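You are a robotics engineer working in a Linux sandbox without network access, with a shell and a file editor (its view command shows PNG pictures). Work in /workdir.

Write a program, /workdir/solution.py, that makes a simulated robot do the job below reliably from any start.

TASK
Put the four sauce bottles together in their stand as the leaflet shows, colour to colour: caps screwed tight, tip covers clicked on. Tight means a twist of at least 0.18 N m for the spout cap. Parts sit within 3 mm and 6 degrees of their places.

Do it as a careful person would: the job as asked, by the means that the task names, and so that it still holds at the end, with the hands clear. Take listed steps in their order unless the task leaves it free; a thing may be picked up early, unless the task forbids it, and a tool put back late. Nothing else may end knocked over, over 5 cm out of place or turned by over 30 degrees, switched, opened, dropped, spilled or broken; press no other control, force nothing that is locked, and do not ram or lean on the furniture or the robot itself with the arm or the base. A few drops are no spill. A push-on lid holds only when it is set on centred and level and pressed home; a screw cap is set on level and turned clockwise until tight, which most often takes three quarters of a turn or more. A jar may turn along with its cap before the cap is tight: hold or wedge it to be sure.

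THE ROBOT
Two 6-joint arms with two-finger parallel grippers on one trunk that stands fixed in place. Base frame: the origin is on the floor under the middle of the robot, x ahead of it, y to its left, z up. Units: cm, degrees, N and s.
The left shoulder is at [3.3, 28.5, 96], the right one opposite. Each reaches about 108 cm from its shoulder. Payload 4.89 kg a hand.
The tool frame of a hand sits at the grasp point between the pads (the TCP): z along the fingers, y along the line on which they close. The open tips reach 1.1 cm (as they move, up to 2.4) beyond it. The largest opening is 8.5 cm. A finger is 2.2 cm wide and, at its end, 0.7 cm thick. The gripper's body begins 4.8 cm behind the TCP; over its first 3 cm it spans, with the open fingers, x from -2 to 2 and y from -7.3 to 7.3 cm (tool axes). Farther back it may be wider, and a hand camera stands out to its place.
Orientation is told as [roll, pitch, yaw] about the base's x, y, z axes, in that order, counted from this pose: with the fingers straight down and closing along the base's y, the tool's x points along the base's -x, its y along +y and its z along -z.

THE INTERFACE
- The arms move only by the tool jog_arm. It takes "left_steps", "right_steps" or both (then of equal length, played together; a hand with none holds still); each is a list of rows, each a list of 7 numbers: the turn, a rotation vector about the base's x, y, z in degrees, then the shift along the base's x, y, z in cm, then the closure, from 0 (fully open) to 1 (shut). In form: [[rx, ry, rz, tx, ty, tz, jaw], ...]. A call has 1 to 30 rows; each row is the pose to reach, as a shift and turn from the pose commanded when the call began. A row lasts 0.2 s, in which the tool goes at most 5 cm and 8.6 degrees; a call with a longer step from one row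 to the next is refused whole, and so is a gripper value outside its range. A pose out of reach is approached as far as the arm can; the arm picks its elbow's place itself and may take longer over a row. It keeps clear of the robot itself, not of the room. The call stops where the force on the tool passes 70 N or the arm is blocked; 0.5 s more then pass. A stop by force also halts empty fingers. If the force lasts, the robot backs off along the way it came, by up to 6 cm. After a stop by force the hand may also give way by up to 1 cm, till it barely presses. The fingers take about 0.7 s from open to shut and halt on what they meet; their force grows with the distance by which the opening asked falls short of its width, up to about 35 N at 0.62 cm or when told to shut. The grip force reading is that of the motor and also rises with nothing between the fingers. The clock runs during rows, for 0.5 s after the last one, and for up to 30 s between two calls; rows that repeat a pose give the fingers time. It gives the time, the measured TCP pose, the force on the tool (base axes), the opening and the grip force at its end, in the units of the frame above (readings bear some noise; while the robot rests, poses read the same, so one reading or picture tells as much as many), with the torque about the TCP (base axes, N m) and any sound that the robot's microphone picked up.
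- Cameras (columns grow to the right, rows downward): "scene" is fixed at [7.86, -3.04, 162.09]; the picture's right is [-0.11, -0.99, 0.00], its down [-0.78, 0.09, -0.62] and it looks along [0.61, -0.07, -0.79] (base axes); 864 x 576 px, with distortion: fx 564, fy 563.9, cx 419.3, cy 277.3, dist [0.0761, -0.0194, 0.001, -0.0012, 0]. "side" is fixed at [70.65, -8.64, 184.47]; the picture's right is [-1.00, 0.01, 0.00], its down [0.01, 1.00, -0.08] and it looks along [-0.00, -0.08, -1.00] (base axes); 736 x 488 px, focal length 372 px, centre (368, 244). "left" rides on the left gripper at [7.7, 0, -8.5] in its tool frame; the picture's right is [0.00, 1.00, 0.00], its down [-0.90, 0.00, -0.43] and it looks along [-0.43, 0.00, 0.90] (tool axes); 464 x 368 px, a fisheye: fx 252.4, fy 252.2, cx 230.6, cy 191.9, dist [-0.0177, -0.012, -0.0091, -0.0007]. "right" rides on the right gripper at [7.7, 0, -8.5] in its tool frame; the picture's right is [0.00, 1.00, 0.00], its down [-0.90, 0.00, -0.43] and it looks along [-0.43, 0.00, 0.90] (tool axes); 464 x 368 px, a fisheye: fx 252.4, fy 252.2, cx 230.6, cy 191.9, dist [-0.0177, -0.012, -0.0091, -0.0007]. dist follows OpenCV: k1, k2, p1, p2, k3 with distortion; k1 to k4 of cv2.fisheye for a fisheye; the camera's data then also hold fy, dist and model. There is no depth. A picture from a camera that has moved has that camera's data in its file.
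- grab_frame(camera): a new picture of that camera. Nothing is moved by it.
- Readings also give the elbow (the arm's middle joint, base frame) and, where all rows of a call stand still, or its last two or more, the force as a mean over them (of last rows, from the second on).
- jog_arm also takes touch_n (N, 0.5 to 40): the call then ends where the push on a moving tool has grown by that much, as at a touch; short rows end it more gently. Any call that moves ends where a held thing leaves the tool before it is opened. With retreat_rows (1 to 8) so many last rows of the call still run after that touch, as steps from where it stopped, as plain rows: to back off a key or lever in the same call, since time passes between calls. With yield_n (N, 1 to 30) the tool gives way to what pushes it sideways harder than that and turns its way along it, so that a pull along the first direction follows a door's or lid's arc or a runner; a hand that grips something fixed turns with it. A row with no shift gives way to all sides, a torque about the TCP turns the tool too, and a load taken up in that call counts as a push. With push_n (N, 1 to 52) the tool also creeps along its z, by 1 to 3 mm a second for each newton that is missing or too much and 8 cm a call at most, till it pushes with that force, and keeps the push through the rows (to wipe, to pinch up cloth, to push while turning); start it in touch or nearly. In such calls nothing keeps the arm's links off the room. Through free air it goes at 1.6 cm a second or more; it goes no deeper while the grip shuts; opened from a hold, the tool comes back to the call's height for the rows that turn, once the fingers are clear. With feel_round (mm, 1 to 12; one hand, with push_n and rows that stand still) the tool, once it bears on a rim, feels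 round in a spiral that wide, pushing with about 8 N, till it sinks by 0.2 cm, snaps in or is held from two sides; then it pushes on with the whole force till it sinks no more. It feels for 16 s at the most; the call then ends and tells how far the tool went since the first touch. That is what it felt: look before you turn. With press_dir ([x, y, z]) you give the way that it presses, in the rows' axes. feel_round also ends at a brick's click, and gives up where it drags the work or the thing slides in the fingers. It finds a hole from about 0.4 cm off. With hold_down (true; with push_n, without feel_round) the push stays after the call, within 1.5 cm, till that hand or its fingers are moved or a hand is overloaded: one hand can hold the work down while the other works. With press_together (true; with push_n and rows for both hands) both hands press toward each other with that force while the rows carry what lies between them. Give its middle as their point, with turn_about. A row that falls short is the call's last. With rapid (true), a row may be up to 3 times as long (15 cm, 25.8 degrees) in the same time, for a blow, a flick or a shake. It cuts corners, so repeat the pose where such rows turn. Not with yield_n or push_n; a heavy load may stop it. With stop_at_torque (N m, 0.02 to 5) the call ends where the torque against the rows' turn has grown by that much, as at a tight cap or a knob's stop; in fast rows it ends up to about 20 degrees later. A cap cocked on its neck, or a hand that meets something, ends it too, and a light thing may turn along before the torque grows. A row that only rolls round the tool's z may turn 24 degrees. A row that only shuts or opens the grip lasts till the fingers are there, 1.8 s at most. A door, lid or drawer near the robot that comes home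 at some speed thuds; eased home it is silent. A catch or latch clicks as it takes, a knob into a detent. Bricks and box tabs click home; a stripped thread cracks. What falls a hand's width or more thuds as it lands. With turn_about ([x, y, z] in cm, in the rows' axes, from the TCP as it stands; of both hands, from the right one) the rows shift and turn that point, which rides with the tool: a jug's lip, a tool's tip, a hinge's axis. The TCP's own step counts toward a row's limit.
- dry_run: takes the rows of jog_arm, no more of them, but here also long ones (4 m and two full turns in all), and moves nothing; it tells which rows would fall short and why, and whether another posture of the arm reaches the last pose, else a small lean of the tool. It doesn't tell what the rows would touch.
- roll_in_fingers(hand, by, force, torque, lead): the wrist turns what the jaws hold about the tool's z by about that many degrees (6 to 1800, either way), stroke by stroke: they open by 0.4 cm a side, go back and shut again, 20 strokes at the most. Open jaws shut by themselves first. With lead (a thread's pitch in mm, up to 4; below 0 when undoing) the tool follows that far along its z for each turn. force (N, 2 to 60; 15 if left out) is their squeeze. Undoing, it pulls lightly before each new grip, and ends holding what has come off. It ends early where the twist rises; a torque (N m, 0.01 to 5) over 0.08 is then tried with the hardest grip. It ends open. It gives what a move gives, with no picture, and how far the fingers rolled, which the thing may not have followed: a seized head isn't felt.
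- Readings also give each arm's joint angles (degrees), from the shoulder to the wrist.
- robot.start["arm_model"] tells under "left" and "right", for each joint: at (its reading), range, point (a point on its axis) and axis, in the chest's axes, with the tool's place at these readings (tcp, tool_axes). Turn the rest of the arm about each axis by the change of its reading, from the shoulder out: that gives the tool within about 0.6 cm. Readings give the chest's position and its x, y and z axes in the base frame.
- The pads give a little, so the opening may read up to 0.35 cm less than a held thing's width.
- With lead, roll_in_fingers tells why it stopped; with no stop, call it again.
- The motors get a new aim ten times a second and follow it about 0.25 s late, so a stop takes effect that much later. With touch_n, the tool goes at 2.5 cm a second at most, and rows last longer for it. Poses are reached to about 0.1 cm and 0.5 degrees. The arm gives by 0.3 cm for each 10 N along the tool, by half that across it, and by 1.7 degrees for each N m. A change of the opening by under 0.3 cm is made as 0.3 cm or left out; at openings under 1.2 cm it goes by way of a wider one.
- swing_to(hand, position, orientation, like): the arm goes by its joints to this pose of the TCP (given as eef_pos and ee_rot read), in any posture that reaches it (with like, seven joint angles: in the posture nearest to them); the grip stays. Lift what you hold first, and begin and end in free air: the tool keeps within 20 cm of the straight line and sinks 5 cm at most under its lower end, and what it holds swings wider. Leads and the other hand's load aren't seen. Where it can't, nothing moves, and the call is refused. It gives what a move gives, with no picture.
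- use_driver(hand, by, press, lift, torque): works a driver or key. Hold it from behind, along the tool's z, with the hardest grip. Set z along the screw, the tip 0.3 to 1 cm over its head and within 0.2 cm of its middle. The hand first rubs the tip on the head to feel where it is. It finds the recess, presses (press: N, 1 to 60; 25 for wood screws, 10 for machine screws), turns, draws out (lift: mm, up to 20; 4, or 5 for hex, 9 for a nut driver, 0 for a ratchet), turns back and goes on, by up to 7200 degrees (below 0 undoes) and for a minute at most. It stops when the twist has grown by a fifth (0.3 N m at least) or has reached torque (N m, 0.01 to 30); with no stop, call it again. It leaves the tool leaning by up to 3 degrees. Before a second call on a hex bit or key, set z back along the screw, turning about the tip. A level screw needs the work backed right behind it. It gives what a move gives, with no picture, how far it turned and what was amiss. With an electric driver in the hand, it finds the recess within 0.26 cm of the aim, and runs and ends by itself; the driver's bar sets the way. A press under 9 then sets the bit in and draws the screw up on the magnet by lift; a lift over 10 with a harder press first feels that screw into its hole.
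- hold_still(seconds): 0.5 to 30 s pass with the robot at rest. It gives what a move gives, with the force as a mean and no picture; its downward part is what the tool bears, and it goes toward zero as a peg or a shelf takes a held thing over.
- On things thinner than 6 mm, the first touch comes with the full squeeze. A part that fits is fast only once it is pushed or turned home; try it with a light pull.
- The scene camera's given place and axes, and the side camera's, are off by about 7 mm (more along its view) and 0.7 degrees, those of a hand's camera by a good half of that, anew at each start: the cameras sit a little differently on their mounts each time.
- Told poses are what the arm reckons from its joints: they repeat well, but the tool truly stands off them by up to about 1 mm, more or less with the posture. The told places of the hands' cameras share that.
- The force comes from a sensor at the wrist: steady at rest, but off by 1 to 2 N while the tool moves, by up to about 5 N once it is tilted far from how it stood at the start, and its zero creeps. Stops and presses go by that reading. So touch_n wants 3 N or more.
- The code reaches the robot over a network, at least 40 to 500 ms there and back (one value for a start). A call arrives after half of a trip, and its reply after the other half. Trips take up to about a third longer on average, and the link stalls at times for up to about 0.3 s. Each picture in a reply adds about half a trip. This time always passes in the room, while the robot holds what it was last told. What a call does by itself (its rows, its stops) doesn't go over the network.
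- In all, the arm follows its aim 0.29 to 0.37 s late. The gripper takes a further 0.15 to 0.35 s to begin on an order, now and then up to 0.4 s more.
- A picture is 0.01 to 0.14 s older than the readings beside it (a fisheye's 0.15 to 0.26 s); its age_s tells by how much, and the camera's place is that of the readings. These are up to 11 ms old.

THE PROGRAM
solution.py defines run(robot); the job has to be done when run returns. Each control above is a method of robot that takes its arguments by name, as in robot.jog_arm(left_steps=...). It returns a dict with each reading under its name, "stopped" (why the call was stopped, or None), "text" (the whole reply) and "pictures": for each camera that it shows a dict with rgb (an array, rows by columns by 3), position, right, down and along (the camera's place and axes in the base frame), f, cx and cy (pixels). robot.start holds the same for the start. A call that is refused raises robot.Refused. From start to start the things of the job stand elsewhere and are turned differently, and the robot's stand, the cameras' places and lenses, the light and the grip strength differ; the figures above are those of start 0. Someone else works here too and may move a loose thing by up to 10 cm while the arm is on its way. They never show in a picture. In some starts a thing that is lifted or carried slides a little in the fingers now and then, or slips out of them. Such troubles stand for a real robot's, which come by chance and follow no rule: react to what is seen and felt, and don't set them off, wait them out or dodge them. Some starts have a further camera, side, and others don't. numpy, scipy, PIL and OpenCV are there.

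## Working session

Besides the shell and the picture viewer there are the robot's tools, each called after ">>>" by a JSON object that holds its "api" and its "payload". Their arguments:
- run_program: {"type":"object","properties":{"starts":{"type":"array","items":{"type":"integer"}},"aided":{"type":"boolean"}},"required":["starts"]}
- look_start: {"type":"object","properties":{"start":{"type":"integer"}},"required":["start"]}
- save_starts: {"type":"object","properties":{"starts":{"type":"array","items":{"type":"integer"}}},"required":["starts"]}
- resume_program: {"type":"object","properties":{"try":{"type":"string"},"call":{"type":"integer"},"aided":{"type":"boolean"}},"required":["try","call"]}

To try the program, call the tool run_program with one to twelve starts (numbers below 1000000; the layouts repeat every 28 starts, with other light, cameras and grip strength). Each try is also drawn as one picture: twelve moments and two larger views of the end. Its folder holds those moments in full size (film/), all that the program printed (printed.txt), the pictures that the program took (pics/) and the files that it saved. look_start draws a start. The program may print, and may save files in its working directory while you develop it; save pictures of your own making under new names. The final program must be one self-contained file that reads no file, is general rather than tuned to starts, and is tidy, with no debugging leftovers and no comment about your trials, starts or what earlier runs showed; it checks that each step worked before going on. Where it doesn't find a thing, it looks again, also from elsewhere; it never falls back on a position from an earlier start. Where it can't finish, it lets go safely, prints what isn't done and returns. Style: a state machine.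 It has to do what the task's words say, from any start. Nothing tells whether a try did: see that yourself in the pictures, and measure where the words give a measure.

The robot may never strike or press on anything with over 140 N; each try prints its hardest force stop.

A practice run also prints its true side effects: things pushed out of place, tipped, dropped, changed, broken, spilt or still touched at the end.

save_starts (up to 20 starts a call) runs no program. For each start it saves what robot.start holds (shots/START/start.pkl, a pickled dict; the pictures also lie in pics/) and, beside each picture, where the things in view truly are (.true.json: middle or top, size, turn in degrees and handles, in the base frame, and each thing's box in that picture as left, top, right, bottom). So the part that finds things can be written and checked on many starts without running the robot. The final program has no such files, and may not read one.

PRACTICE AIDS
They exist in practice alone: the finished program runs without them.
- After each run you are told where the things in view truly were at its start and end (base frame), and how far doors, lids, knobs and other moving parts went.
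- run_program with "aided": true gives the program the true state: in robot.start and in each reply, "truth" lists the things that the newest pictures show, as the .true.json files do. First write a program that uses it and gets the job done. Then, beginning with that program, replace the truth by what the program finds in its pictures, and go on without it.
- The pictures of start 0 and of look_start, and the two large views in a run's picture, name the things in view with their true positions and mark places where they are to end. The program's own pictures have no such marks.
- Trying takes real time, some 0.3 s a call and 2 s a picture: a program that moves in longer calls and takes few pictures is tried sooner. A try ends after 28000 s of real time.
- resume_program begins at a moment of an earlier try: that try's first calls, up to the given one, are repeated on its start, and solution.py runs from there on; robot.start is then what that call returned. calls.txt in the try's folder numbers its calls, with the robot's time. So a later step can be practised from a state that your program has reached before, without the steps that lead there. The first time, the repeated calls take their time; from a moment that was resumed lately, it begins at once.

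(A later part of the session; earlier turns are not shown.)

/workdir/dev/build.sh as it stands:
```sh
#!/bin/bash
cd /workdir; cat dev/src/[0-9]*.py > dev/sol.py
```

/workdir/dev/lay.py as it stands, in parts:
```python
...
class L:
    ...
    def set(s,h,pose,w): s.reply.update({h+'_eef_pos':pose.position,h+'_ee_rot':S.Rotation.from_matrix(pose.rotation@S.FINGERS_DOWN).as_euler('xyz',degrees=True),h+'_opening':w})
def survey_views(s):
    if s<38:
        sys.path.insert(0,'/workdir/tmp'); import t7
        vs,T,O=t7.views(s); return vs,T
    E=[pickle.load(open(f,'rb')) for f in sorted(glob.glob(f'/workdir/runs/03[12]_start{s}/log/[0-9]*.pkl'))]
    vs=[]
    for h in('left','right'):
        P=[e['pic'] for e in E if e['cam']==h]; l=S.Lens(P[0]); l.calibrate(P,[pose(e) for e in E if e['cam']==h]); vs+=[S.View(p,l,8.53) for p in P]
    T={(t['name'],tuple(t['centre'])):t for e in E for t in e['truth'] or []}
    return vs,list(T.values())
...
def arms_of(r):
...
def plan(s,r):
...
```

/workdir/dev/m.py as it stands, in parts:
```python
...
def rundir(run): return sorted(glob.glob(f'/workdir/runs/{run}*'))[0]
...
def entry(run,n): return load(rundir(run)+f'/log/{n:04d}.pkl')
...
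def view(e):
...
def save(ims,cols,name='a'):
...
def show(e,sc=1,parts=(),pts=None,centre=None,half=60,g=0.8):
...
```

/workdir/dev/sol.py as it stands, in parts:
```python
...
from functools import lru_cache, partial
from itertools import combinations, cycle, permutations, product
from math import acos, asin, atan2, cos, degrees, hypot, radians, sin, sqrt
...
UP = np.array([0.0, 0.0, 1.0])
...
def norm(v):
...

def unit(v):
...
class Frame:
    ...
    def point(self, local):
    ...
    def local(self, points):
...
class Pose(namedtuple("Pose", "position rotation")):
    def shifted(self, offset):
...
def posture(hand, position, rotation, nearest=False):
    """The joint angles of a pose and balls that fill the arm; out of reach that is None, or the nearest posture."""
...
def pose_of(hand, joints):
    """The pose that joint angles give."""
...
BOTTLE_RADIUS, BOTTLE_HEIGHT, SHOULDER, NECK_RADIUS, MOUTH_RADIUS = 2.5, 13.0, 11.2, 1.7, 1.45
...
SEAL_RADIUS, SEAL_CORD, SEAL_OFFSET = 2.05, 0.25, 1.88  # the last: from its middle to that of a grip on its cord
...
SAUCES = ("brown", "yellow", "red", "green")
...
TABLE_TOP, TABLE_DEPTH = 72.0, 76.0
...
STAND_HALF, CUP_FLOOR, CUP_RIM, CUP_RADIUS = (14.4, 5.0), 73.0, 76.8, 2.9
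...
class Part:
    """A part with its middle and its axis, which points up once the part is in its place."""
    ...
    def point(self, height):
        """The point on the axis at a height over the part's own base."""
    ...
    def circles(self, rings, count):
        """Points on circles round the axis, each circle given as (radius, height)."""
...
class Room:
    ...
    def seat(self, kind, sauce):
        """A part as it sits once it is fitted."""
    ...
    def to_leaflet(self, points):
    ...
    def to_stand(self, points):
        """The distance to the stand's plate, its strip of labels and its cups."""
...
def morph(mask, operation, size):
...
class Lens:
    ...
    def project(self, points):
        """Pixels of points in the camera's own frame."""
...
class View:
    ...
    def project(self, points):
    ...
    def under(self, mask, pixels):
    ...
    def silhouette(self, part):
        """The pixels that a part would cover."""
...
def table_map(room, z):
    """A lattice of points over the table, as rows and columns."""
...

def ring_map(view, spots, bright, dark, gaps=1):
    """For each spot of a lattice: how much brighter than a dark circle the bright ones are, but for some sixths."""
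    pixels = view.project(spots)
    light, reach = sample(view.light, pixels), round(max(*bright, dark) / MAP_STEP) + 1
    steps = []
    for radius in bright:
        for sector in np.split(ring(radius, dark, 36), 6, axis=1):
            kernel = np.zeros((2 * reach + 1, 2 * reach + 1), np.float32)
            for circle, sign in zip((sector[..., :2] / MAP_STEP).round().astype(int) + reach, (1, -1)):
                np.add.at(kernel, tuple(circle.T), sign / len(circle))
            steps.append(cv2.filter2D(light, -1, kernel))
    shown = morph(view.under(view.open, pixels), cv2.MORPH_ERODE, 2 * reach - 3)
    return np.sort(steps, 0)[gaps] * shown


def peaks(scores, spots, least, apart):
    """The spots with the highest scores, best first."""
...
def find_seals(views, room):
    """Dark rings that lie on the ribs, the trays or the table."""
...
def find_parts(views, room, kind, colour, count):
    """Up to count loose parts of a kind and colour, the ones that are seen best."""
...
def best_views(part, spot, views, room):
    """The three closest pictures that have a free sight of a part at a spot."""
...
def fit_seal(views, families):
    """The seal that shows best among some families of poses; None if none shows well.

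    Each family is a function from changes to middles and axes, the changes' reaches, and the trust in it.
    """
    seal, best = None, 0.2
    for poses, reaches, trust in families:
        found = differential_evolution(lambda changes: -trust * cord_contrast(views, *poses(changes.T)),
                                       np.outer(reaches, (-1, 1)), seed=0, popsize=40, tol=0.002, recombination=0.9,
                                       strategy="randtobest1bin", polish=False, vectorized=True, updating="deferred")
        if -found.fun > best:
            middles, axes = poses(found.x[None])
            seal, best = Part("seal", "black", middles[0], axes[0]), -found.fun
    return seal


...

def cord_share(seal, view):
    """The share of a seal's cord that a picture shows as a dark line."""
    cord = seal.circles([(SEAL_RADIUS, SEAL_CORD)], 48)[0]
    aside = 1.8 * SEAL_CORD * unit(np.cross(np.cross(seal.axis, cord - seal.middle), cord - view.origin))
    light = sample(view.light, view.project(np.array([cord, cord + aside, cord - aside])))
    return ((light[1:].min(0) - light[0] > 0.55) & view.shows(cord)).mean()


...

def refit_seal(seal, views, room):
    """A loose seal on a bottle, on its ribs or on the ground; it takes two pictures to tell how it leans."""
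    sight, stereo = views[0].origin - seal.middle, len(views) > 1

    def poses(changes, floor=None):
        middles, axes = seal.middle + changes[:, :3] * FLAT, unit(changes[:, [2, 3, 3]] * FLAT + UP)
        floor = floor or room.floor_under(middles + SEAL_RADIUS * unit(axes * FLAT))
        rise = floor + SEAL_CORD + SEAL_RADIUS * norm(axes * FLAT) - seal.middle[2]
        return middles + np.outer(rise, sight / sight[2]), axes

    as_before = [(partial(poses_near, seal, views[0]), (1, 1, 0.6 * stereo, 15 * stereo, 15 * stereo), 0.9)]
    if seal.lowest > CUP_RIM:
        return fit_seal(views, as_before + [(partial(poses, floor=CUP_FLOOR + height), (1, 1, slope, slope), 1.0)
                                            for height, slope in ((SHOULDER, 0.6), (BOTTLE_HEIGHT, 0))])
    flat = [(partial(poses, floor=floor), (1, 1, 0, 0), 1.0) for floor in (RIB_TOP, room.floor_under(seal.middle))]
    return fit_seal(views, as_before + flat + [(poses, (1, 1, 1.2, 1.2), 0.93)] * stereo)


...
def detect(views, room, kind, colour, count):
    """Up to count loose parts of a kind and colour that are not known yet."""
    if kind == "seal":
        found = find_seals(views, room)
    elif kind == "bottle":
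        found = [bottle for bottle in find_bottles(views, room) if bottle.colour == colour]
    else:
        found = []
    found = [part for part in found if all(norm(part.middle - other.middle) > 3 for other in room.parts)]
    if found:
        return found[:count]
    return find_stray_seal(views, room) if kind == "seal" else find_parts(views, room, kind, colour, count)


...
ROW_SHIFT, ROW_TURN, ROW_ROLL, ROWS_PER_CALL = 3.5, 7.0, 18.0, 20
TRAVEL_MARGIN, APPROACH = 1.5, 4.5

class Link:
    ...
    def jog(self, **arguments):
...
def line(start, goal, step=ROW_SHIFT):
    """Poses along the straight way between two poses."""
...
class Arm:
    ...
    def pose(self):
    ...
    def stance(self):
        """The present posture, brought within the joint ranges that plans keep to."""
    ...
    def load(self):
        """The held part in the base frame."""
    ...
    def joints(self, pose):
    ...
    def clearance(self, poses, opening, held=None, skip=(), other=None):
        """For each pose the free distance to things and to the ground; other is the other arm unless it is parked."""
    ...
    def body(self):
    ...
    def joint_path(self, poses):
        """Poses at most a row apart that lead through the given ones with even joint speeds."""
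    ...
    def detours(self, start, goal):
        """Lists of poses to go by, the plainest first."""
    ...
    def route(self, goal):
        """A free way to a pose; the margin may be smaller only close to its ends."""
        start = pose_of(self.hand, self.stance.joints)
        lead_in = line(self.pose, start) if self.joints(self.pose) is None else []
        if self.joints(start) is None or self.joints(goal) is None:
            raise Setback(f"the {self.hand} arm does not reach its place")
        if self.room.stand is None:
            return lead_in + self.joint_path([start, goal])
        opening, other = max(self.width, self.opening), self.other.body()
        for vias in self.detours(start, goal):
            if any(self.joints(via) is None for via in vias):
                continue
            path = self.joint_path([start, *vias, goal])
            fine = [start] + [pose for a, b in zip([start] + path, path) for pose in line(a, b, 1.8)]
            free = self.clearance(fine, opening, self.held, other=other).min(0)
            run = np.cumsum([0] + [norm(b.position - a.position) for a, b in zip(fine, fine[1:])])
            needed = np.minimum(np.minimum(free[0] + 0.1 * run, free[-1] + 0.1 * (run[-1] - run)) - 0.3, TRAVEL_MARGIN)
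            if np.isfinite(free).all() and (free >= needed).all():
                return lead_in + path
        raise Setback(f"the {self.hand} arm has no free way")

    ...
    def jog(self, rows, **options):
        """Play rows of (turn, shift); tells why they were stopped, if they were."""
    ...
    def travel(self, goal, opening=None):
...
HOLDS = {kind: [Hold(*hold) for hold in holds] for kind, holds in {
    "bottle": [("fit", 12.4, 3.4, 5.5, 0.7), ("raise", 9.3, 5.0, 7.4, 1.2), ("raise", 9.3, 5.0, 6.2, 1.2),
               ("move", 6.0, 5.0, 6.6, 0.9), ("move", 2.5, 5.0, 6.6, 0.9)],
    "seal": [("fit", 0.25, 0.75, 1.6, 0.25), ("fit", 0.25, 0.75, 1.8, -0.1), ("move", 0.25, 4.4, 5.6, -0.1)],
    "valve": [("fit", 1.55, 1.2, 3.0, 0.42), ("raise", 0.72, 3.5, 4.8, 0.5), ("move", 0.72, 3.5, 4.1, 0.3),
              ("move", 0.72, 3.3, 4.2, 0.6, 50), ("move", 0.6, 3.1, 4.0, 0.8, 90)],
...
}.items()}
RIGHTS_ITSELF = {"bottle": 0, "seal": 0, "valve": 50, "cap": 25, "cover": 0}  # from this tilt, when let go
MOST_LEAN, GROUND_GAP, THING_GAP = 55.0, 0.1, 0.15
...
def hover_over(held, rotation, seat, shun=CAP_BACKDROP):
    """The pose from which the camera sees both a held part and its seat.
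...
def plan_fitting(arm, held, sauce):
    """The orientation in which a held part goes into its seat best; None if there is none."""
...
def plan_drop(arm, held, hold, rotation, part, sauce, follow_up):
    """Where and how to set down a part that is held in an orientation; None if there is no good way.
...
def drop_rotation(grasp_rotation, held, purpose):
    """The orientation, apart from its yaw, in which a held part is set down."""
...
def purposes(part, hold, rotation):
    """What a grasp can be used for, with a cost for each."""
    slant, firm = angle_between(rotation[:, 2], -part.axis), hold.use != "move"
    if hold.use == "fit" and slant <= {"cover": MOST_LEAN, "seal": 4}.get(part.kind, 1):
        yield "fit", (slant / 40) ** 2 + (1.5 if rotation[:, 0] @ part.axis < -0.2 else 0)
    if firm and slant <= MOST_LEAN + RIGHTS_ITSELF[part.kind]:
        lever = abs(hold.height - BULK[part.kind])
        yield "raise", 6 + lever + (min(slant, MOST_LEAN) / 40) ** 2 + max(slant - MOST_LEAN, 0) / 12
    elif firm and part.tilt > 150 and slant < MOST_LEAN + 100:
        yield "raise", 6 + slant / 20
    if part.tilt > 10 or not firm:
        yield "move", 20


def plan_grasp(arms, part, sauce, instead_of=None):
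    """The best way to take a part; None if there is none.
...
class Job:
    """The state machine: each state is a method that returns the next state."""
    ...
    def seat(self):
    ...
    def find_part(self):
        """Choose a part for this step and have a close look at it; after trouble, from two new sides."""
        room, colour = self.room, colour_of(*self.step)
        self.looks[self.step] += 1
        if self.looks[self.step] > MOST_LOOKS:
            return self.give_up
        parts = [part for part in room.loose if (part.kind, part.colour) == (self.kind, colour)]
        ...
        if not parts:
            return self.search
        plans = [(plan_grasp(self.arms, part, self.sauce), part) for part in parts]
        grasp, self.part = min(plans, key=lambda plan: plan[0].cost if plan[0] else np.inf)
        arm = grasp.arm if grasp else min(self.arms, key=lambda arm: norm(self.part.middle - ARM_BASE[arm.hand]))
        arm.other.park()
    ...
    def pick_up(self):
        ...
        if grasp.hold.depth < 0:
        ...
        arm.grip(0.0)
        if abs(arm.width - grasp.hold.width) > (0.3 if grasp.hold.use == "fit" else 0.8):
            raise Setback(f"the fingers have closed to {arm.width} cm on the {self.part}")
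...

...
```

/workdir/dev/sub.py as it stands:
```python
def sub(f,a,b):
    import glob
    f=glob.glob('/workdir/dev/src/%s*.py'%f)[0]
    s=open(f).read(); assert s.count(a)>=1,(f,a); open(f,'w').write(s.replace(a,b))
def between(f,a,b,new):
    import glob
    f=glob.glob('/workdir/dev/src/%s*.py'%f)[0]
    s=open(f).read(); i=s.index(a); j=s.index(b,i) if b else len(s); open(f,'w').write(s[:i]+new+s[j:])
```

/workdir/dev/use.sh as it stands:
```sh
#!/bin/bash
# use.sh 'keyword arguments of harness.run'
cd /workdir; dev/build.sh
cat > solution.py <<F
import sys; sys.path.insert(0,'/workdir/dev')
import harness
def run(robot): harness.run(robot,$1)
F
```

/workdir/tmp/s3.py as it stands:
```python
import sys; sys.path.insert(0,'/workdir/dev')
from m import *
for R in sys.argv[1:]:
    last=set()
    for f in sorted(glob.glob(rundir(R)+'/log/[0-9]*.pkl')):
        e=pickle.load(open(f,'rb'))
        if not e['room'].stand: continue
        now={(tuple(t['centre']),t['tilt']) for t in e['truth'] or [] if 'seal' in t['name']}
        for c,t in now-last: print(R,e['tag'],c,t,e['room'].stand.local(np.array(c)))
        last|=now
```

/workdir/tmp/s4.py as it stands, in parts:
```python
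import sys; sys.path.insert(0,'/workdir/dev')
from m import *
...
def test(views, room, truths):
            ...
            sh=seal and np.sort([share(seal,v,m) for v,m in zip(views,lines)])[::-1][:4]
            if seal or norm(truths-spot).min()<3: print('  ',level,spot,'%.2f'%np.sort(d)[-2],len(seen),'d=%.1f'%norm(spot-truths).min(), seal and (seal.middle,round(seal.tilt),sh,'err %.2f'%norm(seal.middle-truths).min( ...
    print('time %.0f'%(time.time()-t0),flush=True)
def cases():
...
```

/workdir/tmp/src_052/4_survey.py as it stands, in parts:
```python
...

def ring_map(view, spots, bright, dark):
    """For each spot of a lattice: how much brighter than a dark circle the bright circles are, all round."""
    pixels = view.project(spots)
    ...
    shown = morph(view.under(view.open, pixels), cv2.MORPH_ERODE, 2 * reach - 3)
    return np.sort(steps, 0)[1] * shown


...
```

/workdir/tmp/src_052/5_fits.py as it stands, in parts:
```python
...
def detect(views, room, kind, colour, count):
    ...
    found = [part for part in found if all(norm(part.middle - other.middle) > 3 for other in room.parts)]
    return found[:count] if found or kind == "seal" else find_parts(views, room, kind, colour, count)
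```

```bash
cd /workdir/dev; cat > /workdir/tmp/e.py <<'E'
import sys; sys.path.insert(0,'/workdir/dev')
from sub import *
sub('4_','''def ring_map(view, spots, bright, dark, gaps=1):
    """For each spot of a lattice: how much brighter than a dark circle the bright ones are, but for some sixths."""''','''def ring_map(view, spots, bright, dark):
    """For each spot of a lattice: how much brighter than a dark circle the bright circles are, all round."""''')
sub('4_','np.sort(steps, 0)[gaps] * shown','np.sort(steps, 0)[1] * shown')
between('5_','def cord_share(','def refit_seal(','''def black_lines(view, room):
    """The pixels that show thin black things other than the known seals."""
    lines = cv2.morphologyEx(view.light, cv2.MORPH_BLACKHAT, np.ones((13, 13), np.uint8)) > 0.55
    known = sum((view.silhouette(part) for part in room.parts if part.kind == "seal"), ~view.open)
    return lines & (view.chroma < 0.12) & ~morph(known > 0, cv2.MORPH_DILATE, 5)


def find_stray_seal(views, room):
    """A list of at most one seal that lies, leans or stands anywhere; two pictures must show much of its cord."""
    lines, found = {view: black_lines(view, room) for view in views}, []

    def evidence(seal):
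        cord = seal.circles([(SEAL_RADIUS, SEAL_CORD)], 48)
        return sorted([0, 0] + [view.under(lines[view], view.project(cord)).mean() for view in views
                                if abs(unit(view.origin - seal.middle) @ seal.axis) > 0.25])[-2]

    for level in (TABLE_TOP + SEAL_RADIUS, CUP_FLOOR + BOTTLE_HEIGHT - SEAL_CORD):
        spots = table_map(room, level)
        density = np.array([cv2.blur(view.under(lines[view], view.project(spots)) * 1.0, (25, 25)) for view in views])
        possible = (room.to_leaflet(spots) > 0) & ((level < CUP_RIM) | (room.to_stand(spots) < 11))
        for spot in peaks(np.sort(density, 0)[-2:][0] * possible, spots, 0.07, 3.0)[:12]:
            guess, marked = Part("seal", "black", spot), density[:, norm(spots - spot) == 0][:, 0] > 0.05
            seen_in = best_views(guess, spot, compress(views, marked), room)
            if len(seen_in) > 1:
                found.append(fit_seal(seen_in, [(partial(poses_near, guess, seen_in[0]), (1.8, 1.8, 1.8, 90, 90), 1)]))
    return [seal for seal in sorted(filter(None, found), key=evidence)[-1:] if evidence(seal) > 0.4]


''')
sub('1_','from itertools import combinations, cycle','from itertools import combinations, compress, cycle')
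sub('5_','Part("seal", "black", middles[0], axes[0]), -found.fun','Part("seal", "black", middles[0], axes[0] * np.sign(axes[0, 2])), -found.fun')
sub('5_','''        found = find_seals(views, room)
''','''        found = count == 1 and find_stray_seal(views, room) or find_seals(views, room)
''')
sub('5_','''    if found:
        return found[:count]
    return find_stray_seal(views, room) if kind == "seal" else find_parts(views, room, kind, colour, count)''','''    return found[:count] if found or kind == "seal" else find_parts(views, room, kind, colour, count)''')
sub('7_','''("fit", 0.25, 0.75, 1.8, -0.1), ("move", 0.25, 4.4, 5.6, -0.1)],''','''("fit", 0.25, 0.75, 1.8, -0.1), ("move", 0.25, 4.4, 5.6, -0.1),
             ("raise", 0.25, 0.5, 2.0, -1.3, 90)],''')
sub('7_','"seal": 0, "valve": 50','"seal": 50, "valve": 50')
sub('7_','''hold.use != "move"
    if hold.use == "fit"''','''hold.use != "move"
    if part.kind == "seal" and firm and (part.tilt < 60 if hold.skew else slant > 30):
        return  # only a seal on edge offers its faces, and a finger enters the ring only from about straight ahead
    if hold.use == "fit"''')
sub('8_','''        if abs(arm.width - grasp.hold.width) > (0.3 if grasp.hold.use == "fit" else 0.8):''','''        if abs(arm.width - grasp.hold.width) > min(0.3 if grasp.hold.use == "fit" else 0.8, 0.6 * grasp.hold.width):''')
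E
./py /workdir/tmp/e.py; ./build.sh; cat > /workdir/tmp/s6.py <<'E'
import sys; sys.path.insert(0,'/workdir/tmp')
from s4 import *
from lay import arms_of
for i,(tag,V,room,T) in enumerate(cases()):
    if i%2==int(sys.argv[1]):
        print(tag,T); room.loose=[p for p in room.loose if p.kind!='seal' or norm(np.array(T)-p.middle).min()>3]; room.failed_grasps=[]
        for k in range(4):
            t=time.time(); f=detect(V,room,'seal','black',1)
            if not f: break
            p=f[0]; room.loose.append(p); sauce=[x for x in SAUCES if ('seal',x) not in room.fitted][0]; g=plan_grasp(arms_of(room),p,sauce)
            print('   ',p.middle,round(p.tilt),'err %.2f'%norm(np.array(T)-p.middle).min(),g and (g.arm.hand,HOLDS['seal'].index(g.hold),g.purpose,round(g.pose.lean),round(g.cost)),'%.0fs'%(time.time()-t))
E
(./py /workdir/tmp/s6.py 0 > /workdir/tmp/l1.txt 2>&1 & ./py /workdir/tmp/s6.py 1 > /workdir/tmp/l2.txt 2>&1; wait); cat /workdir/tmp/l1.txt /workdir/tmp/l2.txt | sed 's/array//g'
```

```text
052_start82 [[85.76, 3.07, 73.48]]
    [85.92  3.09 73.15] 26 err 0.36 ('left', 0, 'raise', 10, 17) 2s
049_start56 222-252 13 [[61.9, -1.7, 85.7]]
    [61.94 -1.7  85.67] 17 err 0.05 ('right', 0, 'fit', 15, 4) 7s
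053_start82 272-310 15 [[71.2, 9.2, 75.2], [81, 9.8, 72.8], [71.9, 20.6, 74.3]]
    [71.93 20.48 74.43] 89 err 0.18 ('right', 3, 'raise', 15, 19) 17s
    [71.25  9.16 75.27] 76 err 0.09 ('right', 3, 'raise', 60, 26) 16s
    [81.02  9.72 72.94] 15 err 0.16 ('left', 0, 'fit', 15, 9) 14s
053_start82 622-651 12 [[71.2, 9.2, 75.2], [71.9, 20.6, 74.3]]
    [71.93 20.5  74.42] 90 err 0.16 ('right', 3, 'raise', 15, 19) 14s
    [71.18  9.09 75.22] 76 err 0.12 ('right', 3, 'raise', 53, 25) 14s
053_start79 103-125 9 [[57.1, 9.1, 73.7]]
    [57.13  8.99 73.57] 20 err 0.17 ('right', 1, 'fit', 23, 4) 11s
053_start79 342-386 19 [[0, 0, 0]]
049_start56 222-225 2 [[61.9, -1.7, 85.7]]
    [61.97 -1.71 85.72] 17 err 0.08 ('right', 0, 'fit', 15, 4) 2s
053_start82 125-162 15 [[71.2, 9.2, 75.2]]
    [71.25  9.23 75.36] 76 err 0.17 ('right', 3, 'raise', 53, 25) 15s
053_start82 381-410 13 [[71.2, 9.2, 75.2], [88.6, 11.9, 72.2], [71.9, 20.6, 74.3]]
    [88.55 11.87 72.39] 3 err 0.20 ('left', 0, 'fit', 0, 3) 14s
    [71.95 20.52 74.26] 89 err 0.10 ('right', 3, 'raise', 15, 19) 13s
    [71.29  9.21 75.21] 75 err 0.09 ('right', 3, 'raise', 60, 26) 13s
053_start82 669-705 15 [[71.2, 9.2, 75.2], [71.9, 20.6, 74.3]]
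    [71.98 20.5  74.24] 89 err 0.14 ('right', 3, 'raise', 15, 19) 16s
053_start79 223-245 9 [[57.1, 9.1, 73.7], [76.1, -6.3, 72.2]]
    [76.08 -6.46 72.25] 8 err 0.17 ('right', 1, 'raise', 23, 12) 15s
    [57.15  8.81 73.65] 0 err 0.30 ('right', 1, 'fit', 0, 3) 9s
053_start79 447-475 13 [[0, 0, 0]]
```

```bash
cd /workdir/dev; cat > hk_drop.py <<'E'
"hook: let each part of KINDS fall near the stand once"
rng=np.random.default_rng(int(abs(job.link.reply['right_eef_pos'][0])*100)+SEED); done=set(); plain=S.Job.bring
def bring(self):
    seals=abs(room.stand.origin[0]-76.7)<0.5
    if seals and self.kind=='valve': raise __import__('harness').Stop
    if self.kind in (['seal'] if seals else KINDS) and self.step not in done:
        done.add(self.step); arm=self.arm; rot=S.plan_fitting(arm,arm.held,self.sauce)
        for _ in range(20):
            c=room.stand.local(self.seat.middle); p=room.stand.point([c[0]+rng.uniform(-6,6),rng.uniform(-6.5,7),0]); p[2]=91+4*(self.kind in('cap','cover'))
            pose=S.Pose(p-rot@arm.held.middle,rot)
            if arm.clearance([pose],6,arm.held).min()>1: break
        if not seals and len(done)%2: pose=S.hover_over(arm.held,rot,self.seat,S.LABEL_BACKDROP)
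        arm.travel(pose); print('    injected drop',self.step,room.stand.local(arm.load.middle),flush=True)
        c=max(0,1-(arm.width+0.9)/8.53); arm.link.jog(**{arm.hand+'_steps':[[0,0,0,0,0,0,c]]*5+[[0,0,0,0,0,0,1.0]]*5})
    return plain(self)
S.Job.bring=bring
E
./use.sh "secs=2100,hook='KINDS=[\"valve\",\"cap\",\"cover\"];SEED=0\n'+open('/workdir/dev/hk_drop.py').read()"
```

```text
(no output)
```

>>> {"api": "run_program", "payload": {"starts": [82,79], "aided": true}}

```text
start 82: the program ran to its end; ended at 1870 s after 685 calls; force stops 0; side effects: sauce valve3 is still touched; picture: runs/054_start82/film.png
truly, at the start (base frame, cm): bottle stand middle [76.7, 4.8, 74.4], turned -46.0 degrees; chocolate bottle middle [57.5, 28.3, 79.1], turned -45.0 degrees; neck seal middle [48.7, 26.6, 73.6], turned -45.0 degrees; drip valve middle [95.9, -41.1, 73.0], turned -66.0 degrees; caramel bottle middle [77.8, 22.4, 78.5], turned -76.0 degrees; neck seal middle [55.0, 20.2, 73.6], turned -45.0 degrees; drip valve middle [97.1, -16.9, 73.6], turned -45.0 degrees; berry bottle middle [47.1, 6.5, 78.5], turned 109.0 degrees; neck seal middle [47.2, 18.8, 73.6], turned -45.0 degrees; drip valve middle [73.8, -12.3, 73.0], turned 144.0 degrees; mint bottle middle [68.9, 27.5, 79.1], turned -43.0 degrees; neck seal middle [54.3, 12.4, 73.6], turned -45.0 degrees; drip valve middle [86.7, -29.4, 73.0], turned -131.0 degrees; spout cap middle [105.9, -8.1, 75.3], turned -45.0 degrees; tip cover middle [62.1, 1.0, 72.7], turned -28.0 degrees; spout cap middle [90.8, 5.7, 74.2], turned -42.0 degrees
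truly, at the end (base frame, cm): bottle stand middle [76.7, 4.8, 74.4], turned -46.0 degrees; chocolate bottle middle [69.9, 13.0, 79.5], turned -46.0 degrees; neck seal middle [74.4, 11.5, 75.3], turned -157.0 degrees; drip valve middle [95.9, -41.1, 73.0], turned -66.0 degrees; caramel bottle middle [74.8, 8.0, 79.5], turned 86.0 degrees; neck seal middle [77.5, 5.5, 78.9], turned -156.0 degrees; drip valve middle [97.1, -16.9, 73.6], turned -45.0 degrees; berry bottle middle [79.8, 2.7, 79.5], turned 48.0 degrees; neck seal middle [69.9, 13.0, 84.5], turned 67.0 degrees; drip valve middle [73.8, -12.3, 73.0], turned 144.0 degrees; mint bottle middle [84.6, -2.4, 79.5], turned 25.0 degrees; neck seal middle [74.9, 8.0, 84.4], turned -179.0 degrees; drip valve middle [86.7, -29.4, 77.4], turned -131.0 degrees; spout cap middle [105.9, -8.1, 75.4], turned -45.0 degrees; tip cover middle [62.1, 1.0, 72.7], turned -28.0 degrees; spout cap middle [94.1, 5.5, 73.7], turned 5.0 degrees
lean 0
    53 set_on [] stopped in row 17 (left hand): the held thing left the tool;
Setback in set_on: the yellow bottle has slipped.
[56] yellow bottle t=128.8
    56 [74.8   7.93 79.5 ] tilt 0 az 0 right raise 1 lean 0
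    76 [64.63 -5.81 78.5 ] tilt 0 az 0 right fit 0 lean 0
[97] red bottle t=231.3
    97 [47.15  6.55 78.5 ] tilt 0 az 0 right fit 0 lean 0
[118] green bottle t=271.3
    118 [68.93 27.47 79.1 ] tilt 0 az 0 right raise 1 lean 15
    134 [64.67 -5.66 78.5 ] tilt 0 az 0 right fit 0 lean 0
[156] brown seal t=356.7
    156 [48.72 26.54 73.65] tilt 0 az 0 right fit 0 lean 0
    injected drop ('seal', 'brown') [-8.04  0.55 19.1 ]
Setback in bring: the black seal has slipped.
[169] brown seal t=388.5
Setback in search: the black seal is nowhere to be seen.
[210] yellow seal t=518.2
    210 [55.05 20.23 73.65] tilt 0 az 0 right fit 0 lean 0
    injected drop ('seal', 'yellow') [ 0.4   1.36 19.05]
Setback in bring: the black seal has slipped.
[228] yellow seal t=559.2
    233 search
    253 [54.33 12.42 73.65] tilt 0 az 0 right fit 0 lean 0
[285] red seal t=698.0
    285 [47.28 18.8  73.65] tilt 0 az 0 right fit 0 lean 0
    injected drop ('seal', 'red') [ 3.58  3.68 18.97]
    299 bring ['heard: thud'] None
Setback in bring: the black seal has slipped.
[303] red seal t=741.3
    308 search
Setback in search: the black seal is nowhere to be seen.
[386] green seal t=1016.5
    386 [83.31  8.61 72.25] tilt 0 az 0 left raise 1 lean 15
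Setback in pick_up: the fingers have closed to 0.4 cm on the black seal.
[401] green seal t=1060.4
    401 [83.22  9.59 72.25] tilt 0 az 0 left raise 1 lean 8
    418 [63.59 -5.55 72.25] tilt 0 az 0 right fit 1 lean 0
    injected drop ('seal', 'green') [11.34 -1.22 19.  ]
Setback in bring: the black seal has slipped.
[441] brown seal t=1167.1
    441 search
    461 [ 85.04 -10.55  73.14] tilt 20 az 137 right fit 0 lean 18
[489] red seal t=1275.8
Setback in search: the black seal is nowhere to be seen.
[525] red seal t=1380.9
Setback in search: the black seal is nowhere to be seen.
[561] green seal t=1487.2
Setback in search: the black seal is nowhere to be seen.
[601] green seal t=1619.0
Setback in search: the black seal is nowhere to be seen.
[637] red seal t=1732.5
[639] green seal t=1735.5
Setback in search: the black seal is nowhere to be seen.
[674] green seal t=1847.8
[676] brown valve t=1850.8
    676 [ 86.8 -29.4  73. ] tilt 1 az -173 right fit 0 lean 0
stopped by harness
calls 685 t 1870.0 cpu 402 setbacks 13

start 79: the program ran to its end; ended at 2036 s after 798 calls; force stops 0; side effects: sauce valve0 on the floor; sauce berry cap on the floor; sauce mint cap is still touched; picture: runs/054_start79/film.png
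truly, at the start (base frame, cm): bottle stand middle [66.0, -7.0, 74.4], turned -45.0 degrees; chocolate bottle middle [46.7, 17.4, 79.1], turned -49.0 degrees; neck seal middle [37.8, 16.3, 73.6], turned -49.0 degrees; drip valve middle [52.8, -7.7, 73.0], turned 138.0 degrees; caramel bottle middle [78.7, 3.0, 78.5], turned -160.0 degrees; neck seal middle [43.6, 9.5, 73.6], turned -49.0 degrees; drip valve middle [86.5, -27.5, 73.6], turned -45.0 degrees; berry bottle middle [56.9, 12.1, 79.1], turned 127.0 degrees; neck seal middle [35.8, 8.6, 73.6], turned -49.0 degrees; drip valve middle [59.0, -23.6, 73.0], turned -87.0 degrees; mint bottle middle [54.5, 19.8, 79.1], turned -49.0 degrees; neck seal middle [42.3, 1.7, 73.6], turned -49.0 degrees; drip valve middle [105.6, -34.8, 73.0], turned -41.0 degrees; spout cap middle [94.1, -49.0, 73.7], turned -65.0 degrees; tip cover middle [81.3, -48.1, 72.7], turned -157.0 degrees; spout cap middle [96.0, -26.5, 75.3], turned -45.0 degrees
truly, at the end (base frame, cm): bottle stand middle [66.0, -7.0, 74.4], turned -45.0 degrees; chocolate bottle middle [59.0, 1.0, 79.5], turned -48.0 degrees; neck seal middle [59.1, 1.0, 84.4], turned -139.0 degrees; drip valve middle [48.2, -48.4, 1.0], turned -82.0 degrees; caramel bottle middle [64.0, -3.9, 79.5], turned -147.0 degrees; neck seal middle [68.9, -8.9, 84.4], turned -140.0 degrees; drip valve middle [59.0, 1.0, 86.3], turned -30.0 degrees; berry bottle middle [69.0, -9.0, 79.5], turned 143.0 degrees; neck seal middle [63.9, -3.8, 84.5], turned -141.0 degrees; drip valve middle [68.9, -8.9, 86.3], turned -174.0 degrees; mint bottle middle [74.2, -14.0, 79.5], turned -84.0 degrees; neck seal middle [74.2, -14.0, 84.5], turned 20.0 degrees; drip valve middle [74.2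, -14.1, 86.3], turned 178.0 degrees; spout cap middle [51.1, 12.3, 74.2], turned 12.0 degrees; tip cover middle [81.3, -48.1, 72.7], turned -157.0 degrees; spout cap middle [96.0, -26.5, 75.3], turned -45.0 degrees
pped.
[303] red valve t=728.5
    308 search
    327 [81.24 -3.59 73.  ] tilt 1 az 123 right fit 0 lean 0
[347] green valve t=838.0
    347 [105.57 -34.82  73.01] tilt 1 az -131 right raise 0 lean 23
    364 [ 79.5  -29.17  73.61] tilt 2 az 149 right fit 0 lean 0
    injected drop ('valve', 'green') [12.61  0.12 18.97]
    377 bring ['heard: thud'] None
Setback in bring: the blue valve has slipped.
[381] green valve t=935.3
    387 search
    406 [ 89.   -36.35  73.61] tilt 1 az 120 right fit 0 lean 0
[426] yellow valve t=1049.2
Setback in search: the blue valve is nowhere to be seen.
[460] yellow valve t=1128.0
Setback in search: the blue valve is nowhere to be seen.
[494] yellow valve t=1207.3
[496] brown cap t=1210.8
    496 [ 94.19 -49.04  73.64] tilt 121 az -173 right move 2 lean 30
    509 [ 79.59 -30.25  74.23] tilt 121 az 162 right raise 0 lean 45
    522 [ 79.64 -28.02  75.37] tilt 1 az 79 right fit 0 lean 0
    injected drop ('cap', 'brown') [-10.57   3.43  22.53]
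    531 bring ['heard: thud'] None
Setback in bring: the brown cap has slipped.
[535] brown cap t=1320.2
    540 search
    559 [56.24  4.58 74.42] tilt 113 az -110 right move 1 lean 23
    575 [51.56 13.87 74.23] tilt 120 az -105 right raise 0 lean 45
Setback in set_aside: the right arm has no free way.
Setback in set_aside: the right arm has no free way.
Setback in set_aside: the right arm has no free way.
Setback in set_aside: the right arm has no free way.
Setback in set_aside: the right arm has no free way.
Setback in set_aside: the right arm has no free way.
Setback in set_aside: the right arm has no free way.
[601] red cap t=1519.1
    601 [ 65.06 -31.04  74.23] tilt 90 az -105 right raise 0 lean 38
    619 [ 79.56 -29.24  75.38] tilt 1 az 152 right fit 0 lean 0
    injected drop ('cap', 'red') [-0.13 -4.46 22.97]
    632 bring ['heard: thud, thud'] None
Setback in bring: the red cap has slipped.
[636] red cap t=1618.3
Setback in search: the red cap is nowhere to be seen.
[676] green cap t=1716.1
    676 [ 88.6  -20.46  75.38] tilt 1 az 105 right fit 0 lean 0
    injected drop ('cap', 'green') [10.56  3.53 22.63]
    690 bring ['heard: thud'] None
Setback in bring: the green cap has slipped.
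[694] green cap t=1760.1
    699 search
    718 [89.22  2.4  74.28] tilt 88 az 49 right move 0 lean 8
    739 [ 78.34 -30.14  74.87] tilt 89 az -153 right raise 0 lean 38
    757 [ 79.53 -29.21  75.4 ] tilt 1 az 163 right fit 0 lean 0
stopped by harness
calls 798 t 2035.3 cpu 139 setbacks 18
```

```bash
cd /workdir/dev; cp sol.py ../solution.py
```

```text
(no output)
```

```bash
cd /workdir/dev; cmp sol.py ../solution.py; sed -n 1,42p /workdir/runs/054_start79/printed.txt | cut -c1-150; cat t.sh; ./t.sh 054_start79 578 602 | cut -c1-230
```

```text
[20] brown bottle t=44.6
    20 [46.72 17.32 79.1 ] tilt 0 az 0 right fit 0 lean 0
[37] yellow bottle t=95.9
    37 [78.69  2.97 78.5 ] tilt 0 az 0 right fit 0 lean 0
[55] red bottle t=133.6
    55 [56.91 12.07 79.1 ] tilt 0 az 0 right fit 0 lean 0
[70] green bottle t=167.3
    70 [54.5  19.78 79.1 ] tilt 0 az 0 right fit 0 lean 0
[86] brown seal t=203.8
    86 [37.77 16.24 73.65] tilt 0 az 0 right fit 0 lean 0
[109] yellow seal t=257.1
    109 [35.75  8.58 73.65] tilt 0 az 0 right fit 0 lean 0
[132] red seal t=307.9
    132 [43.64  9.4  73.65] tilt 0 az 0 right fit 0 lean 0
[155] green seal t=359.4
    155 [42.33  1.71 73.65] tilt 0 az 0 right fit 0 lean 0
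[175] brown valve t=407.2
    175 [ 86.46 -27.55  73.59] tilt 1 az 167 right fit 0 lean 0
    injected drop ('valve', 'brown') [-10.73   3.15  18.96]
    184 bring ['heard: thud'] None
Setback in bring: the blue valve has slipped.
[188] brown valve t=439.8
    193 search
    212 [66.41 17.05 73.01] tilt 1 az 120 right fit 0 lean 0
[232] yellow valve t=549.8
    232 [52.8  -7.72 72.99] tilt 1 az 179 right fit 0 lean 0
    injected drop ('valve', 'yellow') [-0.96 -0.19 18.93]
    243 bring ['heard: thud, thud, thud'] None
Setback in bring: the blue valve has slipped.
[247] yellow valve t=586.9
Setback in search: the blue valve is nowhere to be seen.
[286] red valve t=684.0
    286 [ 58.96 -23.65  73.  ] tilt 1 az -145 right fit 0 lean 0
    injected drop ('valve', 'red') [ 3.47  3.21 18.89]
    299 bring ['heard: thud'] None
Setback in bring: the blue valve has slipped.
[303] red valve t=728.5
    308 search
    327 [81.24 -3.59 73.  ] tilt 1 az 123 right fit 0 lean 0
[347] green valve t=838.0
    347 [105.57 -34.82  73.01] tilt 1 az -131 right raise 0 lean 23
    364 [ 79.5  -29.17  73.61] tilt 2 az 149 right fit 0 lean 0
#!/bin/bash
# t.sh run lo hi : short trace
awk -v a=$2 -v b=$3 '$1>=a && $1<=b' /workdir/runs/$1*/trace.txt | sed -E "s/'turn_about': array\(\[[^]]*\]\),? ?//; s/stopped in row/STOP/; s/\((left|right) hand\): the//; s/; the commanded pose.*one//; s/ +/ /g; s/\{\} //; s/ force on the tool changed by//" | cut -c1-${4:-200}
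578 find_part r 20 [ 0.24 0.19 136.45 -0.46 1.7 -0. 0.27] -> [52.0, 14.78, 82.36] [0.1, 0.1, 76.7] F [-0.1, -0.8, -0.4] T [0.11, 0.0, -0.02] w 6.16 t 1441.8
579 find_part r 4 [ 0.09 -0.11 13.3 -0.04 0.17 0.05 0.27] -> [52.01, 14.95, 82.41] [0.1, 0.1, 89.8] F [0.1, -0.5, -0.2] T [0.05, 0.02, -0.01] w 6.16 t 1443.8
580 find_part picture right
581 pick_up r 15 [ 44.82 -6. -13.89 -0.85 -2.59 -2.48 0.33] -> [51.16, 12.33, 79.95] [-0.1, -44.9, 75.3] F [-0.1, -0.7, -3.0] T [0.35, -0.03, -0.01] w 5.67 t 1449.0
582 pick_up picture right
583 pick_up r 5 [ 0.11 0.04 -0.05 0.45 1.7 -4.17 0.33] {'touch_n': 6.0} -> [51.57, 14.02, 75.78] [0.2, -45.3, 75.1] F [0.0, -1.0, -3.3] T [0.44, -0.02, 0.0] w 5.67 t 1453.4
584 pick_up r 3 [0. 0. 0. 0. 0. 0. 1.] -> [51.57, 14.01, 75.8] [0.2, -45.3, 75.1] F [0.2, -0.9, -3.4] T [0.44, -0.01, 0.01] w 4.47 t 1456.2
585 pick_up r 4 [ 0. 0. 0. -0.44 -1.68 4.15 1. ] -> [51.18, 12.36, 79.9] [0.2, -45.3, 75.1] F [0.2, -0.7, -3.9] T [0.46, -0.01, 0.01] w 4.47 t 1458.0
586 recover r 3 [0. 0. 0. 0. 0. 0. 1.] -> [51.17, 12.36, 79.89] [0.2, -45.3, 75.1] F [0.2, -0.5, -3.7] T [0.42, -0.01, 0.01] w 4.47 t 1463.2
587 recover r 3 [0. 0. 0. 0. 0. 3. 1.] -> [51.19, 12.39, 82.91] [0.2, -45.3, 75.1] F [0.2, -0.9, -3.9] T [0.48, 0.0, 0.02] w 4.47 t 1464.8
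588 recover r 3 [0. 0. 0. 0. 0. 0. 1.] -> [51.19, 12.39, 82.91] [0.2, -45.3, 75.1] F [0.1, -0.9, -4.1] T [0.49, -0.02, 0.01] w 4.47 t 1469.9
589 recover r 3 [0. 0. 0. 0. 0. 3. 1.] -> [51.21, 12.39, 85.96] [0.2, -45.3, 75.1] F [-0.3, -0.5, -4.1] T [0.45, -0.07, -0.03] w 4.47 t 1471.6
590 recover r 3 [0. 0. 0. 0. 0. 0. 1.] -> [51.21, 12.39, 85.95] [0.2, -45.3, 75.1] F [-0.3, -0.5, -4.1] T [0.47, -0.07, -0.03] w 4.47 t 1476.4
591 recover r 3 [0. 0. 0. 0. 0. 3. 1.] -> [51.11, 12.39, 88.91] [0.2, -45.3, 75.1] F [0.4, -0.8, -3.8] T [0.46, 0.0, 0.03] w 4.47 t 1478.2
592 recover r 3 [0. 0. 0. 0. 0. 0. 1.] -> [51.11, 12.39, 88.91] [0.2, -45.3, 75.1] F [0.4, -0.5, -4.1] T [0.46, -0.01, 0.03] w 4.47 t 1482.9
593 recover r 3 [0. 0. 0. 0. 0. 3. 1.] -> [51.15, 12.4, 91.91] [0.2, -45.3, 75.1] F [-0.1, -0.7, -4.2] T [0.49, -0.06, -0.01] w 4.47 t 1484.6
594 recover r 3 [0. 0. 0. 0. 0. 0. 1.] -> [51.15, 12.4, 91.92] [0.2, -45.3, 75.1] F [0.0, -0.8, -4.0] T [0.46, -0.05, -0.01] w 4.47 t 1489.2
595 recover r 3 [0. 0. 0. 0. 0. 3. 1.] -> [51.17, 12.41, 94.95] [0.2, -45.3, 75.1] F [0.0, -0.5, -4.4] T [0.47, -0.04, -0.02] w 4.47 t 1490.9
596 recover r 3 [0. 0. 0. 0. 0. 0. 1.] -> [51.16, 12.41, 94.94] [0.2, -45.3, 75.1] F [0.2, -0.5, -4.3] T [0.47, -0.03, -0.01] w 4.47 t 1495.5
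597 recover r 3 [0. 0. 0. 0. 0. 3. 1.] -> [51.13, 12.4, 97.97] [0.2, -45.3, 75.1] F [-0.1, -0.8, -3.9] T [0.46, -0.04, -0.01] w 4.47 t 1497.2
598 give_up r 3 [0. 0. 0. 0. 0. 0. 1.] -> [51.13, 12.4, 97.95] [0.2, -45.3, 75.1] F [0.0, -0.6, -3.8] T [0.43, -0.03, 0.0] w 4.47 t 1501.9
599 set_aside r 25 [ 0. 0. 0. -0. -0. -23.75 1. ] {'touch_n': 4} -> [51.13, 12.42, 75.79] [0.2, -45.4, 75.1] F [0.2, -0.4, -2.7] T [0.49, -0.04, 0.01] w 4.47 STOP 24 as much as was asked; the commande
600 set_aside r 3 [0. 0. 0. 0. 0. 0. 0.34] -> [51.13, 12.42, 75.8] [0.2, -45.4, 75.1] F [0.1, -0.9, -3.5] T [0.46, -0.03, 0.02] w 5.64 t 1517.2
601 set_aside r 4 [ 0. 0. 0. -0.44 -1.68 4.15 0.34] -> [50.65, 10.7, 79.92] [0.2, -45.3, 75.1] F [0.2, -0.6, -3.7] T [0.44, -0.01, 0.02] w 5.64 t 1519.1
602 find_part r 20 [-17.12 42.01 -81.17 15.79 -34.32 13.96 0.3 ] -> [66.53, -23.59, 93.93] [7.1, -4.2, -13.2] F [-0.3, 0.0, -1.1] T [0.01, -0.03, -0.02] w 5.95 t 1524.6
```

```bash
cd /workdir/dev; ./py /workdir/tmp/s3.py 054_start82; ls /workdir/runs/054_start82/log | grep -v job | tr '\n' ' ' | sed 's/.pkl//g' | cut -c1-700
```

```text
054_start82 22 find_part brown bottle (47.2, 18.8, 73.6) 0 [-30.73 -11.69   1.6 ]
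054_start82 22 find_part brown bottle (54.3, 12.4, 73.6) 0 [-21.2  -11.01   1.6 ]
054_start82 22 find_part brown bottle (48.7, 26.6, 73.6) 0 [-35.31  -5.2    1.6 ]
054_start82 22 find_part brown bottle (55.0, 20.2, 73.6) 0 [-26.33  -5.09   1.6 ]
054_start82 171 find_part brown seal (74.4, 11.5, 75.3) 90 [-6.55  2.85  3.3 ]
054_start82 230 find_part yellow seal (78.3, 5.4, 85.4) 29 [ 0.55  1.44 13.4 ]
054_start82 268 bring yellow seal (77.9, 7.9, 90.3) 0 [-1.53  2.88 18.3 ]
054_start82 281 check_fit yellow seal (77.5, 5.5, 78.9) 116 [-0.08  0.93  6.9 ]
054_start82 281 check_fit yellow seal (74.9, 8.0, 84.4) 0 [-3.68  0.79 12.4 ]
054_start82 403 find_part green seal (83.2, 9.6, 72.2) 180 [0.91 7.88 0.2 ]
054_start82 423 find_part green seal (63.5, -5.5, 72.2) 180 [ -1.83 -16.79   0.2 ]
054_start82 446 search brown seal (85.0, -10.5, 73.1) 23 [16.66 -4.73  1.1 ]
054_start82 476 bring brown seal (71.7, 14.4, 90.3) 14 [-10.51   2.91  18.3 ]
054_start82 478 bring brown seal (72.3, 15.1, 90.0) 3 [-10.6    3.82  18.  ]
054_start82 489 check_fit brown seal (69.9, 13.0, 84.5) 0 [-10.75   0.64  12.5 ]
0005 0007 0009 0014 0016 0018 0020 0022 0024 0029 0036 0042 0044 0050 0062 0065 0067 0079 0082 0084 0089 0097 0099 0102 0104 0110 0118 0120 0123 0125 0136 0139 0141 0148 0156 0158 0160 0171 0174 0179 0181 0183 0188 0190 0192 0194 0196 0198 0200 0203 0205 0208 0213 0216 0218 0230 0233 0238 0240 0242 0247 0249 0251 0253 0256 0259 0262 0268 0281 0283 0285 0288 0291 0293 0305 0308 0313 0315 0317 0322 0324 0326 0328 0330 0332 0335 0338 0340 0343 0347 0350 0355 0357 0359 0364 0366 0368 0370 0372 0374 0376 0379 0381 0384 0392 0394 0396 0403 0406 0408 0423 0426 0428 0446 0448 0450 0455 0457 0459 0461 0464 0467 0470 0476 0478 0489 0494 0496 0498 0503 0505 0507 0509 0511 0513 0515 0518 0520 0523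 0530 
```

```bash
cd /workdir/dev; cat > /workdir/tmp/s7.py <<'E'
import sys; sys.path.insert(0,'/workdir/dev')
from lay import *
from sol import *
e=entry('054_start79',582); room=e['room']; room.failed_grasps=[]; arms=arms_of(room); arm=arms[0]; p=[q for q in room.loose if q.kind=='cap' and q.colour=='brown'][0]
arm.link.set('right',pose(e),5.67); g=plan_grasp([arm],p,'brown'); room.loose.remove(p); arm.link.set('right',g.approach,4.47); arm.held=g.held; arm.opening=0
rot=drop_rotation(g.pose.rotation,g.held,g.purpose); d=plan_drop(arm,g.held,g.hold,rot,p,'brown',False)
goal=d.pose.shifted(UP*APPROACH); print(g.purpose,arm.stance.joints,goal.position,goal.lean,arm.joints(goal),arm.joints(d.pose))
start=pose_of('right',arm.stance.joints); other=arm.other.body()
for vias in list(arm.detours(start,goal))[:6]:
    if any(arm.joints(v) is None for v in vias): print('unreach'); continue
    path=arm.joint_path([start,*vias,goal]); fine=[start]+[q for a,b in zip([start]+path,path) for q in line(a,b,1.8)]
    free=np.array([arm.clearance([q],4.47,arm.held,other=other).min() for q in fine]); i=free.argmin(); print([v.position for v in vias],free.min(),i,len(free),fine[i].position,posture('right',*fine[i],True).joints)
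E
./py /workdir/tmp/s7.py
```

```text
raise [ 28.9   43.38 111.62 189.65  59.26 -36.49] [51.7  15.42 80.11] 55.00000000007096 [ 52.45  74.29  25.37  55.71 127.19 -32.09] [ 52.45  77.07  26.32  59.45 127.19 -32.09]
[array([51.16, 12.36, 83.57]), array([51.7 , 15.42, 83.3 ])] -3.1074055125189375 17 32 [55.49 16.5  73.4 ] [ 41.36  56.76  65.22 115.02  95.22 -34.16]
[array([51.16, 12.36, 86.18]), array([51.7 , 15.42, 85.91])] -0.06045743792265057 17 34 [55.7  16.68 76.44] [ 41.36  54.81  64.04 111.89  95.22 -34.16]
[array([51.16, 12.36, 91.18]), array([50.76, 14.25, 90.91])] 1.3498210850845869 32 40 [51.08 14.65 88.24] [ 52.46  68.22  25.74  50.01 127.18 -32.08]
[array([51.16, 12.36, 96.18]), array([50.76, 14.25, 95.91])] 1.349345411529029 33 43 [51.12 14.71 92.77] [ 52.46  68.3   18.94  43.3  127.18 -32.08]
[array([ 51.16,  12.36, 100.18]), array([49.83, 13.08, 99.91])] 1.3474195017117285 39 47 [51.16 14.76 90.09] [ 52.46  68.4   22.68  47.12 127.18 -32.08]
[array([ 51.16,  12.36, 105.18]), array([ 48.9 ,  11.9 , 104.91])] 1.3447815956191747 45 54 [51.08 14.68 91.1 ] [ 52.47  67.97  22.06  46.07 127.17 -32.07]
```

```bash
cd /workdir/dev; cat > /workdir/tmp/e.py <<'E'
import sys; sys.path.insert(0,'/workdir/dev')
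from sub import *
sub('6_','''TRAVEL_MARGIN, APPROACH = 1.5, 4.5''','''TRAVEL_MARGIN, TIGHT_MARGIN, APPROACH = 1.5, 0.6, 4.5''')
sub('6_','''"""A free way to a pose; the margin may be smaller only close to its ends."""''','''"""A free way to a pose; the margin may be smaller close to its ends, or if there is no other way."""''')
sub('6_','''        for vias in self.detours(start, goal):''','''        for margin, vias in product((TRAVEL_MARGIN, TIGHT_MARGIN), self.detours(start, goal)):''')
sub('6_','''- 0.3, TRAVEL_MARGIN)''','''- 0.3, margin)''')
sub('8_','''        plans = [(plan_grasp(self.arms, part, self.sauce), part) for part in parts]
        grasp, self.part = min(plans, key=lambda plan: plan[0].cost if plan[0] else np.inf)
''','''        plans = {part: plan_grasp(self.arms, part, self.sauce) for part in parts}
        self.part = min(parts, key=lambda part: (part.lowest < CUP_RIM, plans[part].cost) if plans[part] else (2,))
        grasp = plans[self.part]
''')
sub('8_','''        """Choose a part for this step and have a close look at it; after trouble, from two new sides."""''',
'''        """Choose a part for this step and have a close look at it; after trouble, from two new sides.

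        A part that has come to lie on the bottles goes first, else the one that is easiest to take.
        """''')
E
./py /workdir/tmp/e.py; ./build.sh; cat >> /workdir/tmp/s7.py <<'E'
import time; t=time.time(); print(len(arm.route(goal)),time.time()-t); t=time.time(); list(arm.detours(start,goal)); print('detours',time.time()-t)
E
./py /workdir/tmp/s7.py | tail -2; cat > /workdir/tmp/s8.py <<'E'
import sys; sys.path.insert(0,'/workdir/tmp')
from s4 import *
from lay import arms_of
R='054_start82'
for lo,hi,T in((179,208,[[74.4,11.5,75.3]]),(494,523,[[74.4,11.5,75.3],[77.5,5.5,78.9]])):
    E=[entry(R,n) for n in range(lo,hi+1) if os.path.exists(rundir(R)+f'/log/{n:04d}.pkl')]; room=E[-1]['room']; room.failed_grasps=[]
    test([view(e) for e in E],room,T)
for t in T:
    p=Part('seal','black',t,room.stand.u+UP*(0.4 if t[2]>78 else 0.01)); room.loose.append(p); g=plan_grasp(arms_of(room),p,'red'); print(g and (g.arm.hand,g.hold,g.pose.lean))
save([show(e,1) for e in E[-6:]],3)
E
./py /workdir/tmp/s8.py | sed 's/array//g'
```

```text
28 3.597130298614502
detours 0.007905721664428711
   74.0 [72.02 11.93 74.  ] 0.14 0 d=2.7 False
   85.7 [75.57  7.28 85.7 ] 0.09 2 d=11.3 (([75.53,  5.47, 86.02]), 58, ([0.04, 0.04, 0.  , 0.  ]), 'err 12.35')
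time 7
   74.0 [72.73 12.08 74.  ] 0.16 0 d=2.2 False
   74.0 [75.56 10.96 74.  ] 0.14 1 d=1.8 False
   85.7 [66.39  4.84 85.7 ] 0.12 2 d=13.0 (([66.  ,  5.63, 84.96]), 83, ([0.12, 0.04, 0.  , 0.  ]), 'err 13.00')
   85.7 [70.49  4.43 85.7 ] 0.08 3 d=9.8 (([72.66,  5.95, 85.09]), 49, ([0., 0., 0., 0.]), 'err 7.87')
time 10
('left', Hold(use='raise', height=0.25, width=0.5, opening=2.0, depth=-1.3, skew=90), 45.00000000006961)
('right', Hold(use='move', height=0.25, width=4.4, opening=5.6, depth=-0.1, skew=0), 0.00011459347208369784)
```

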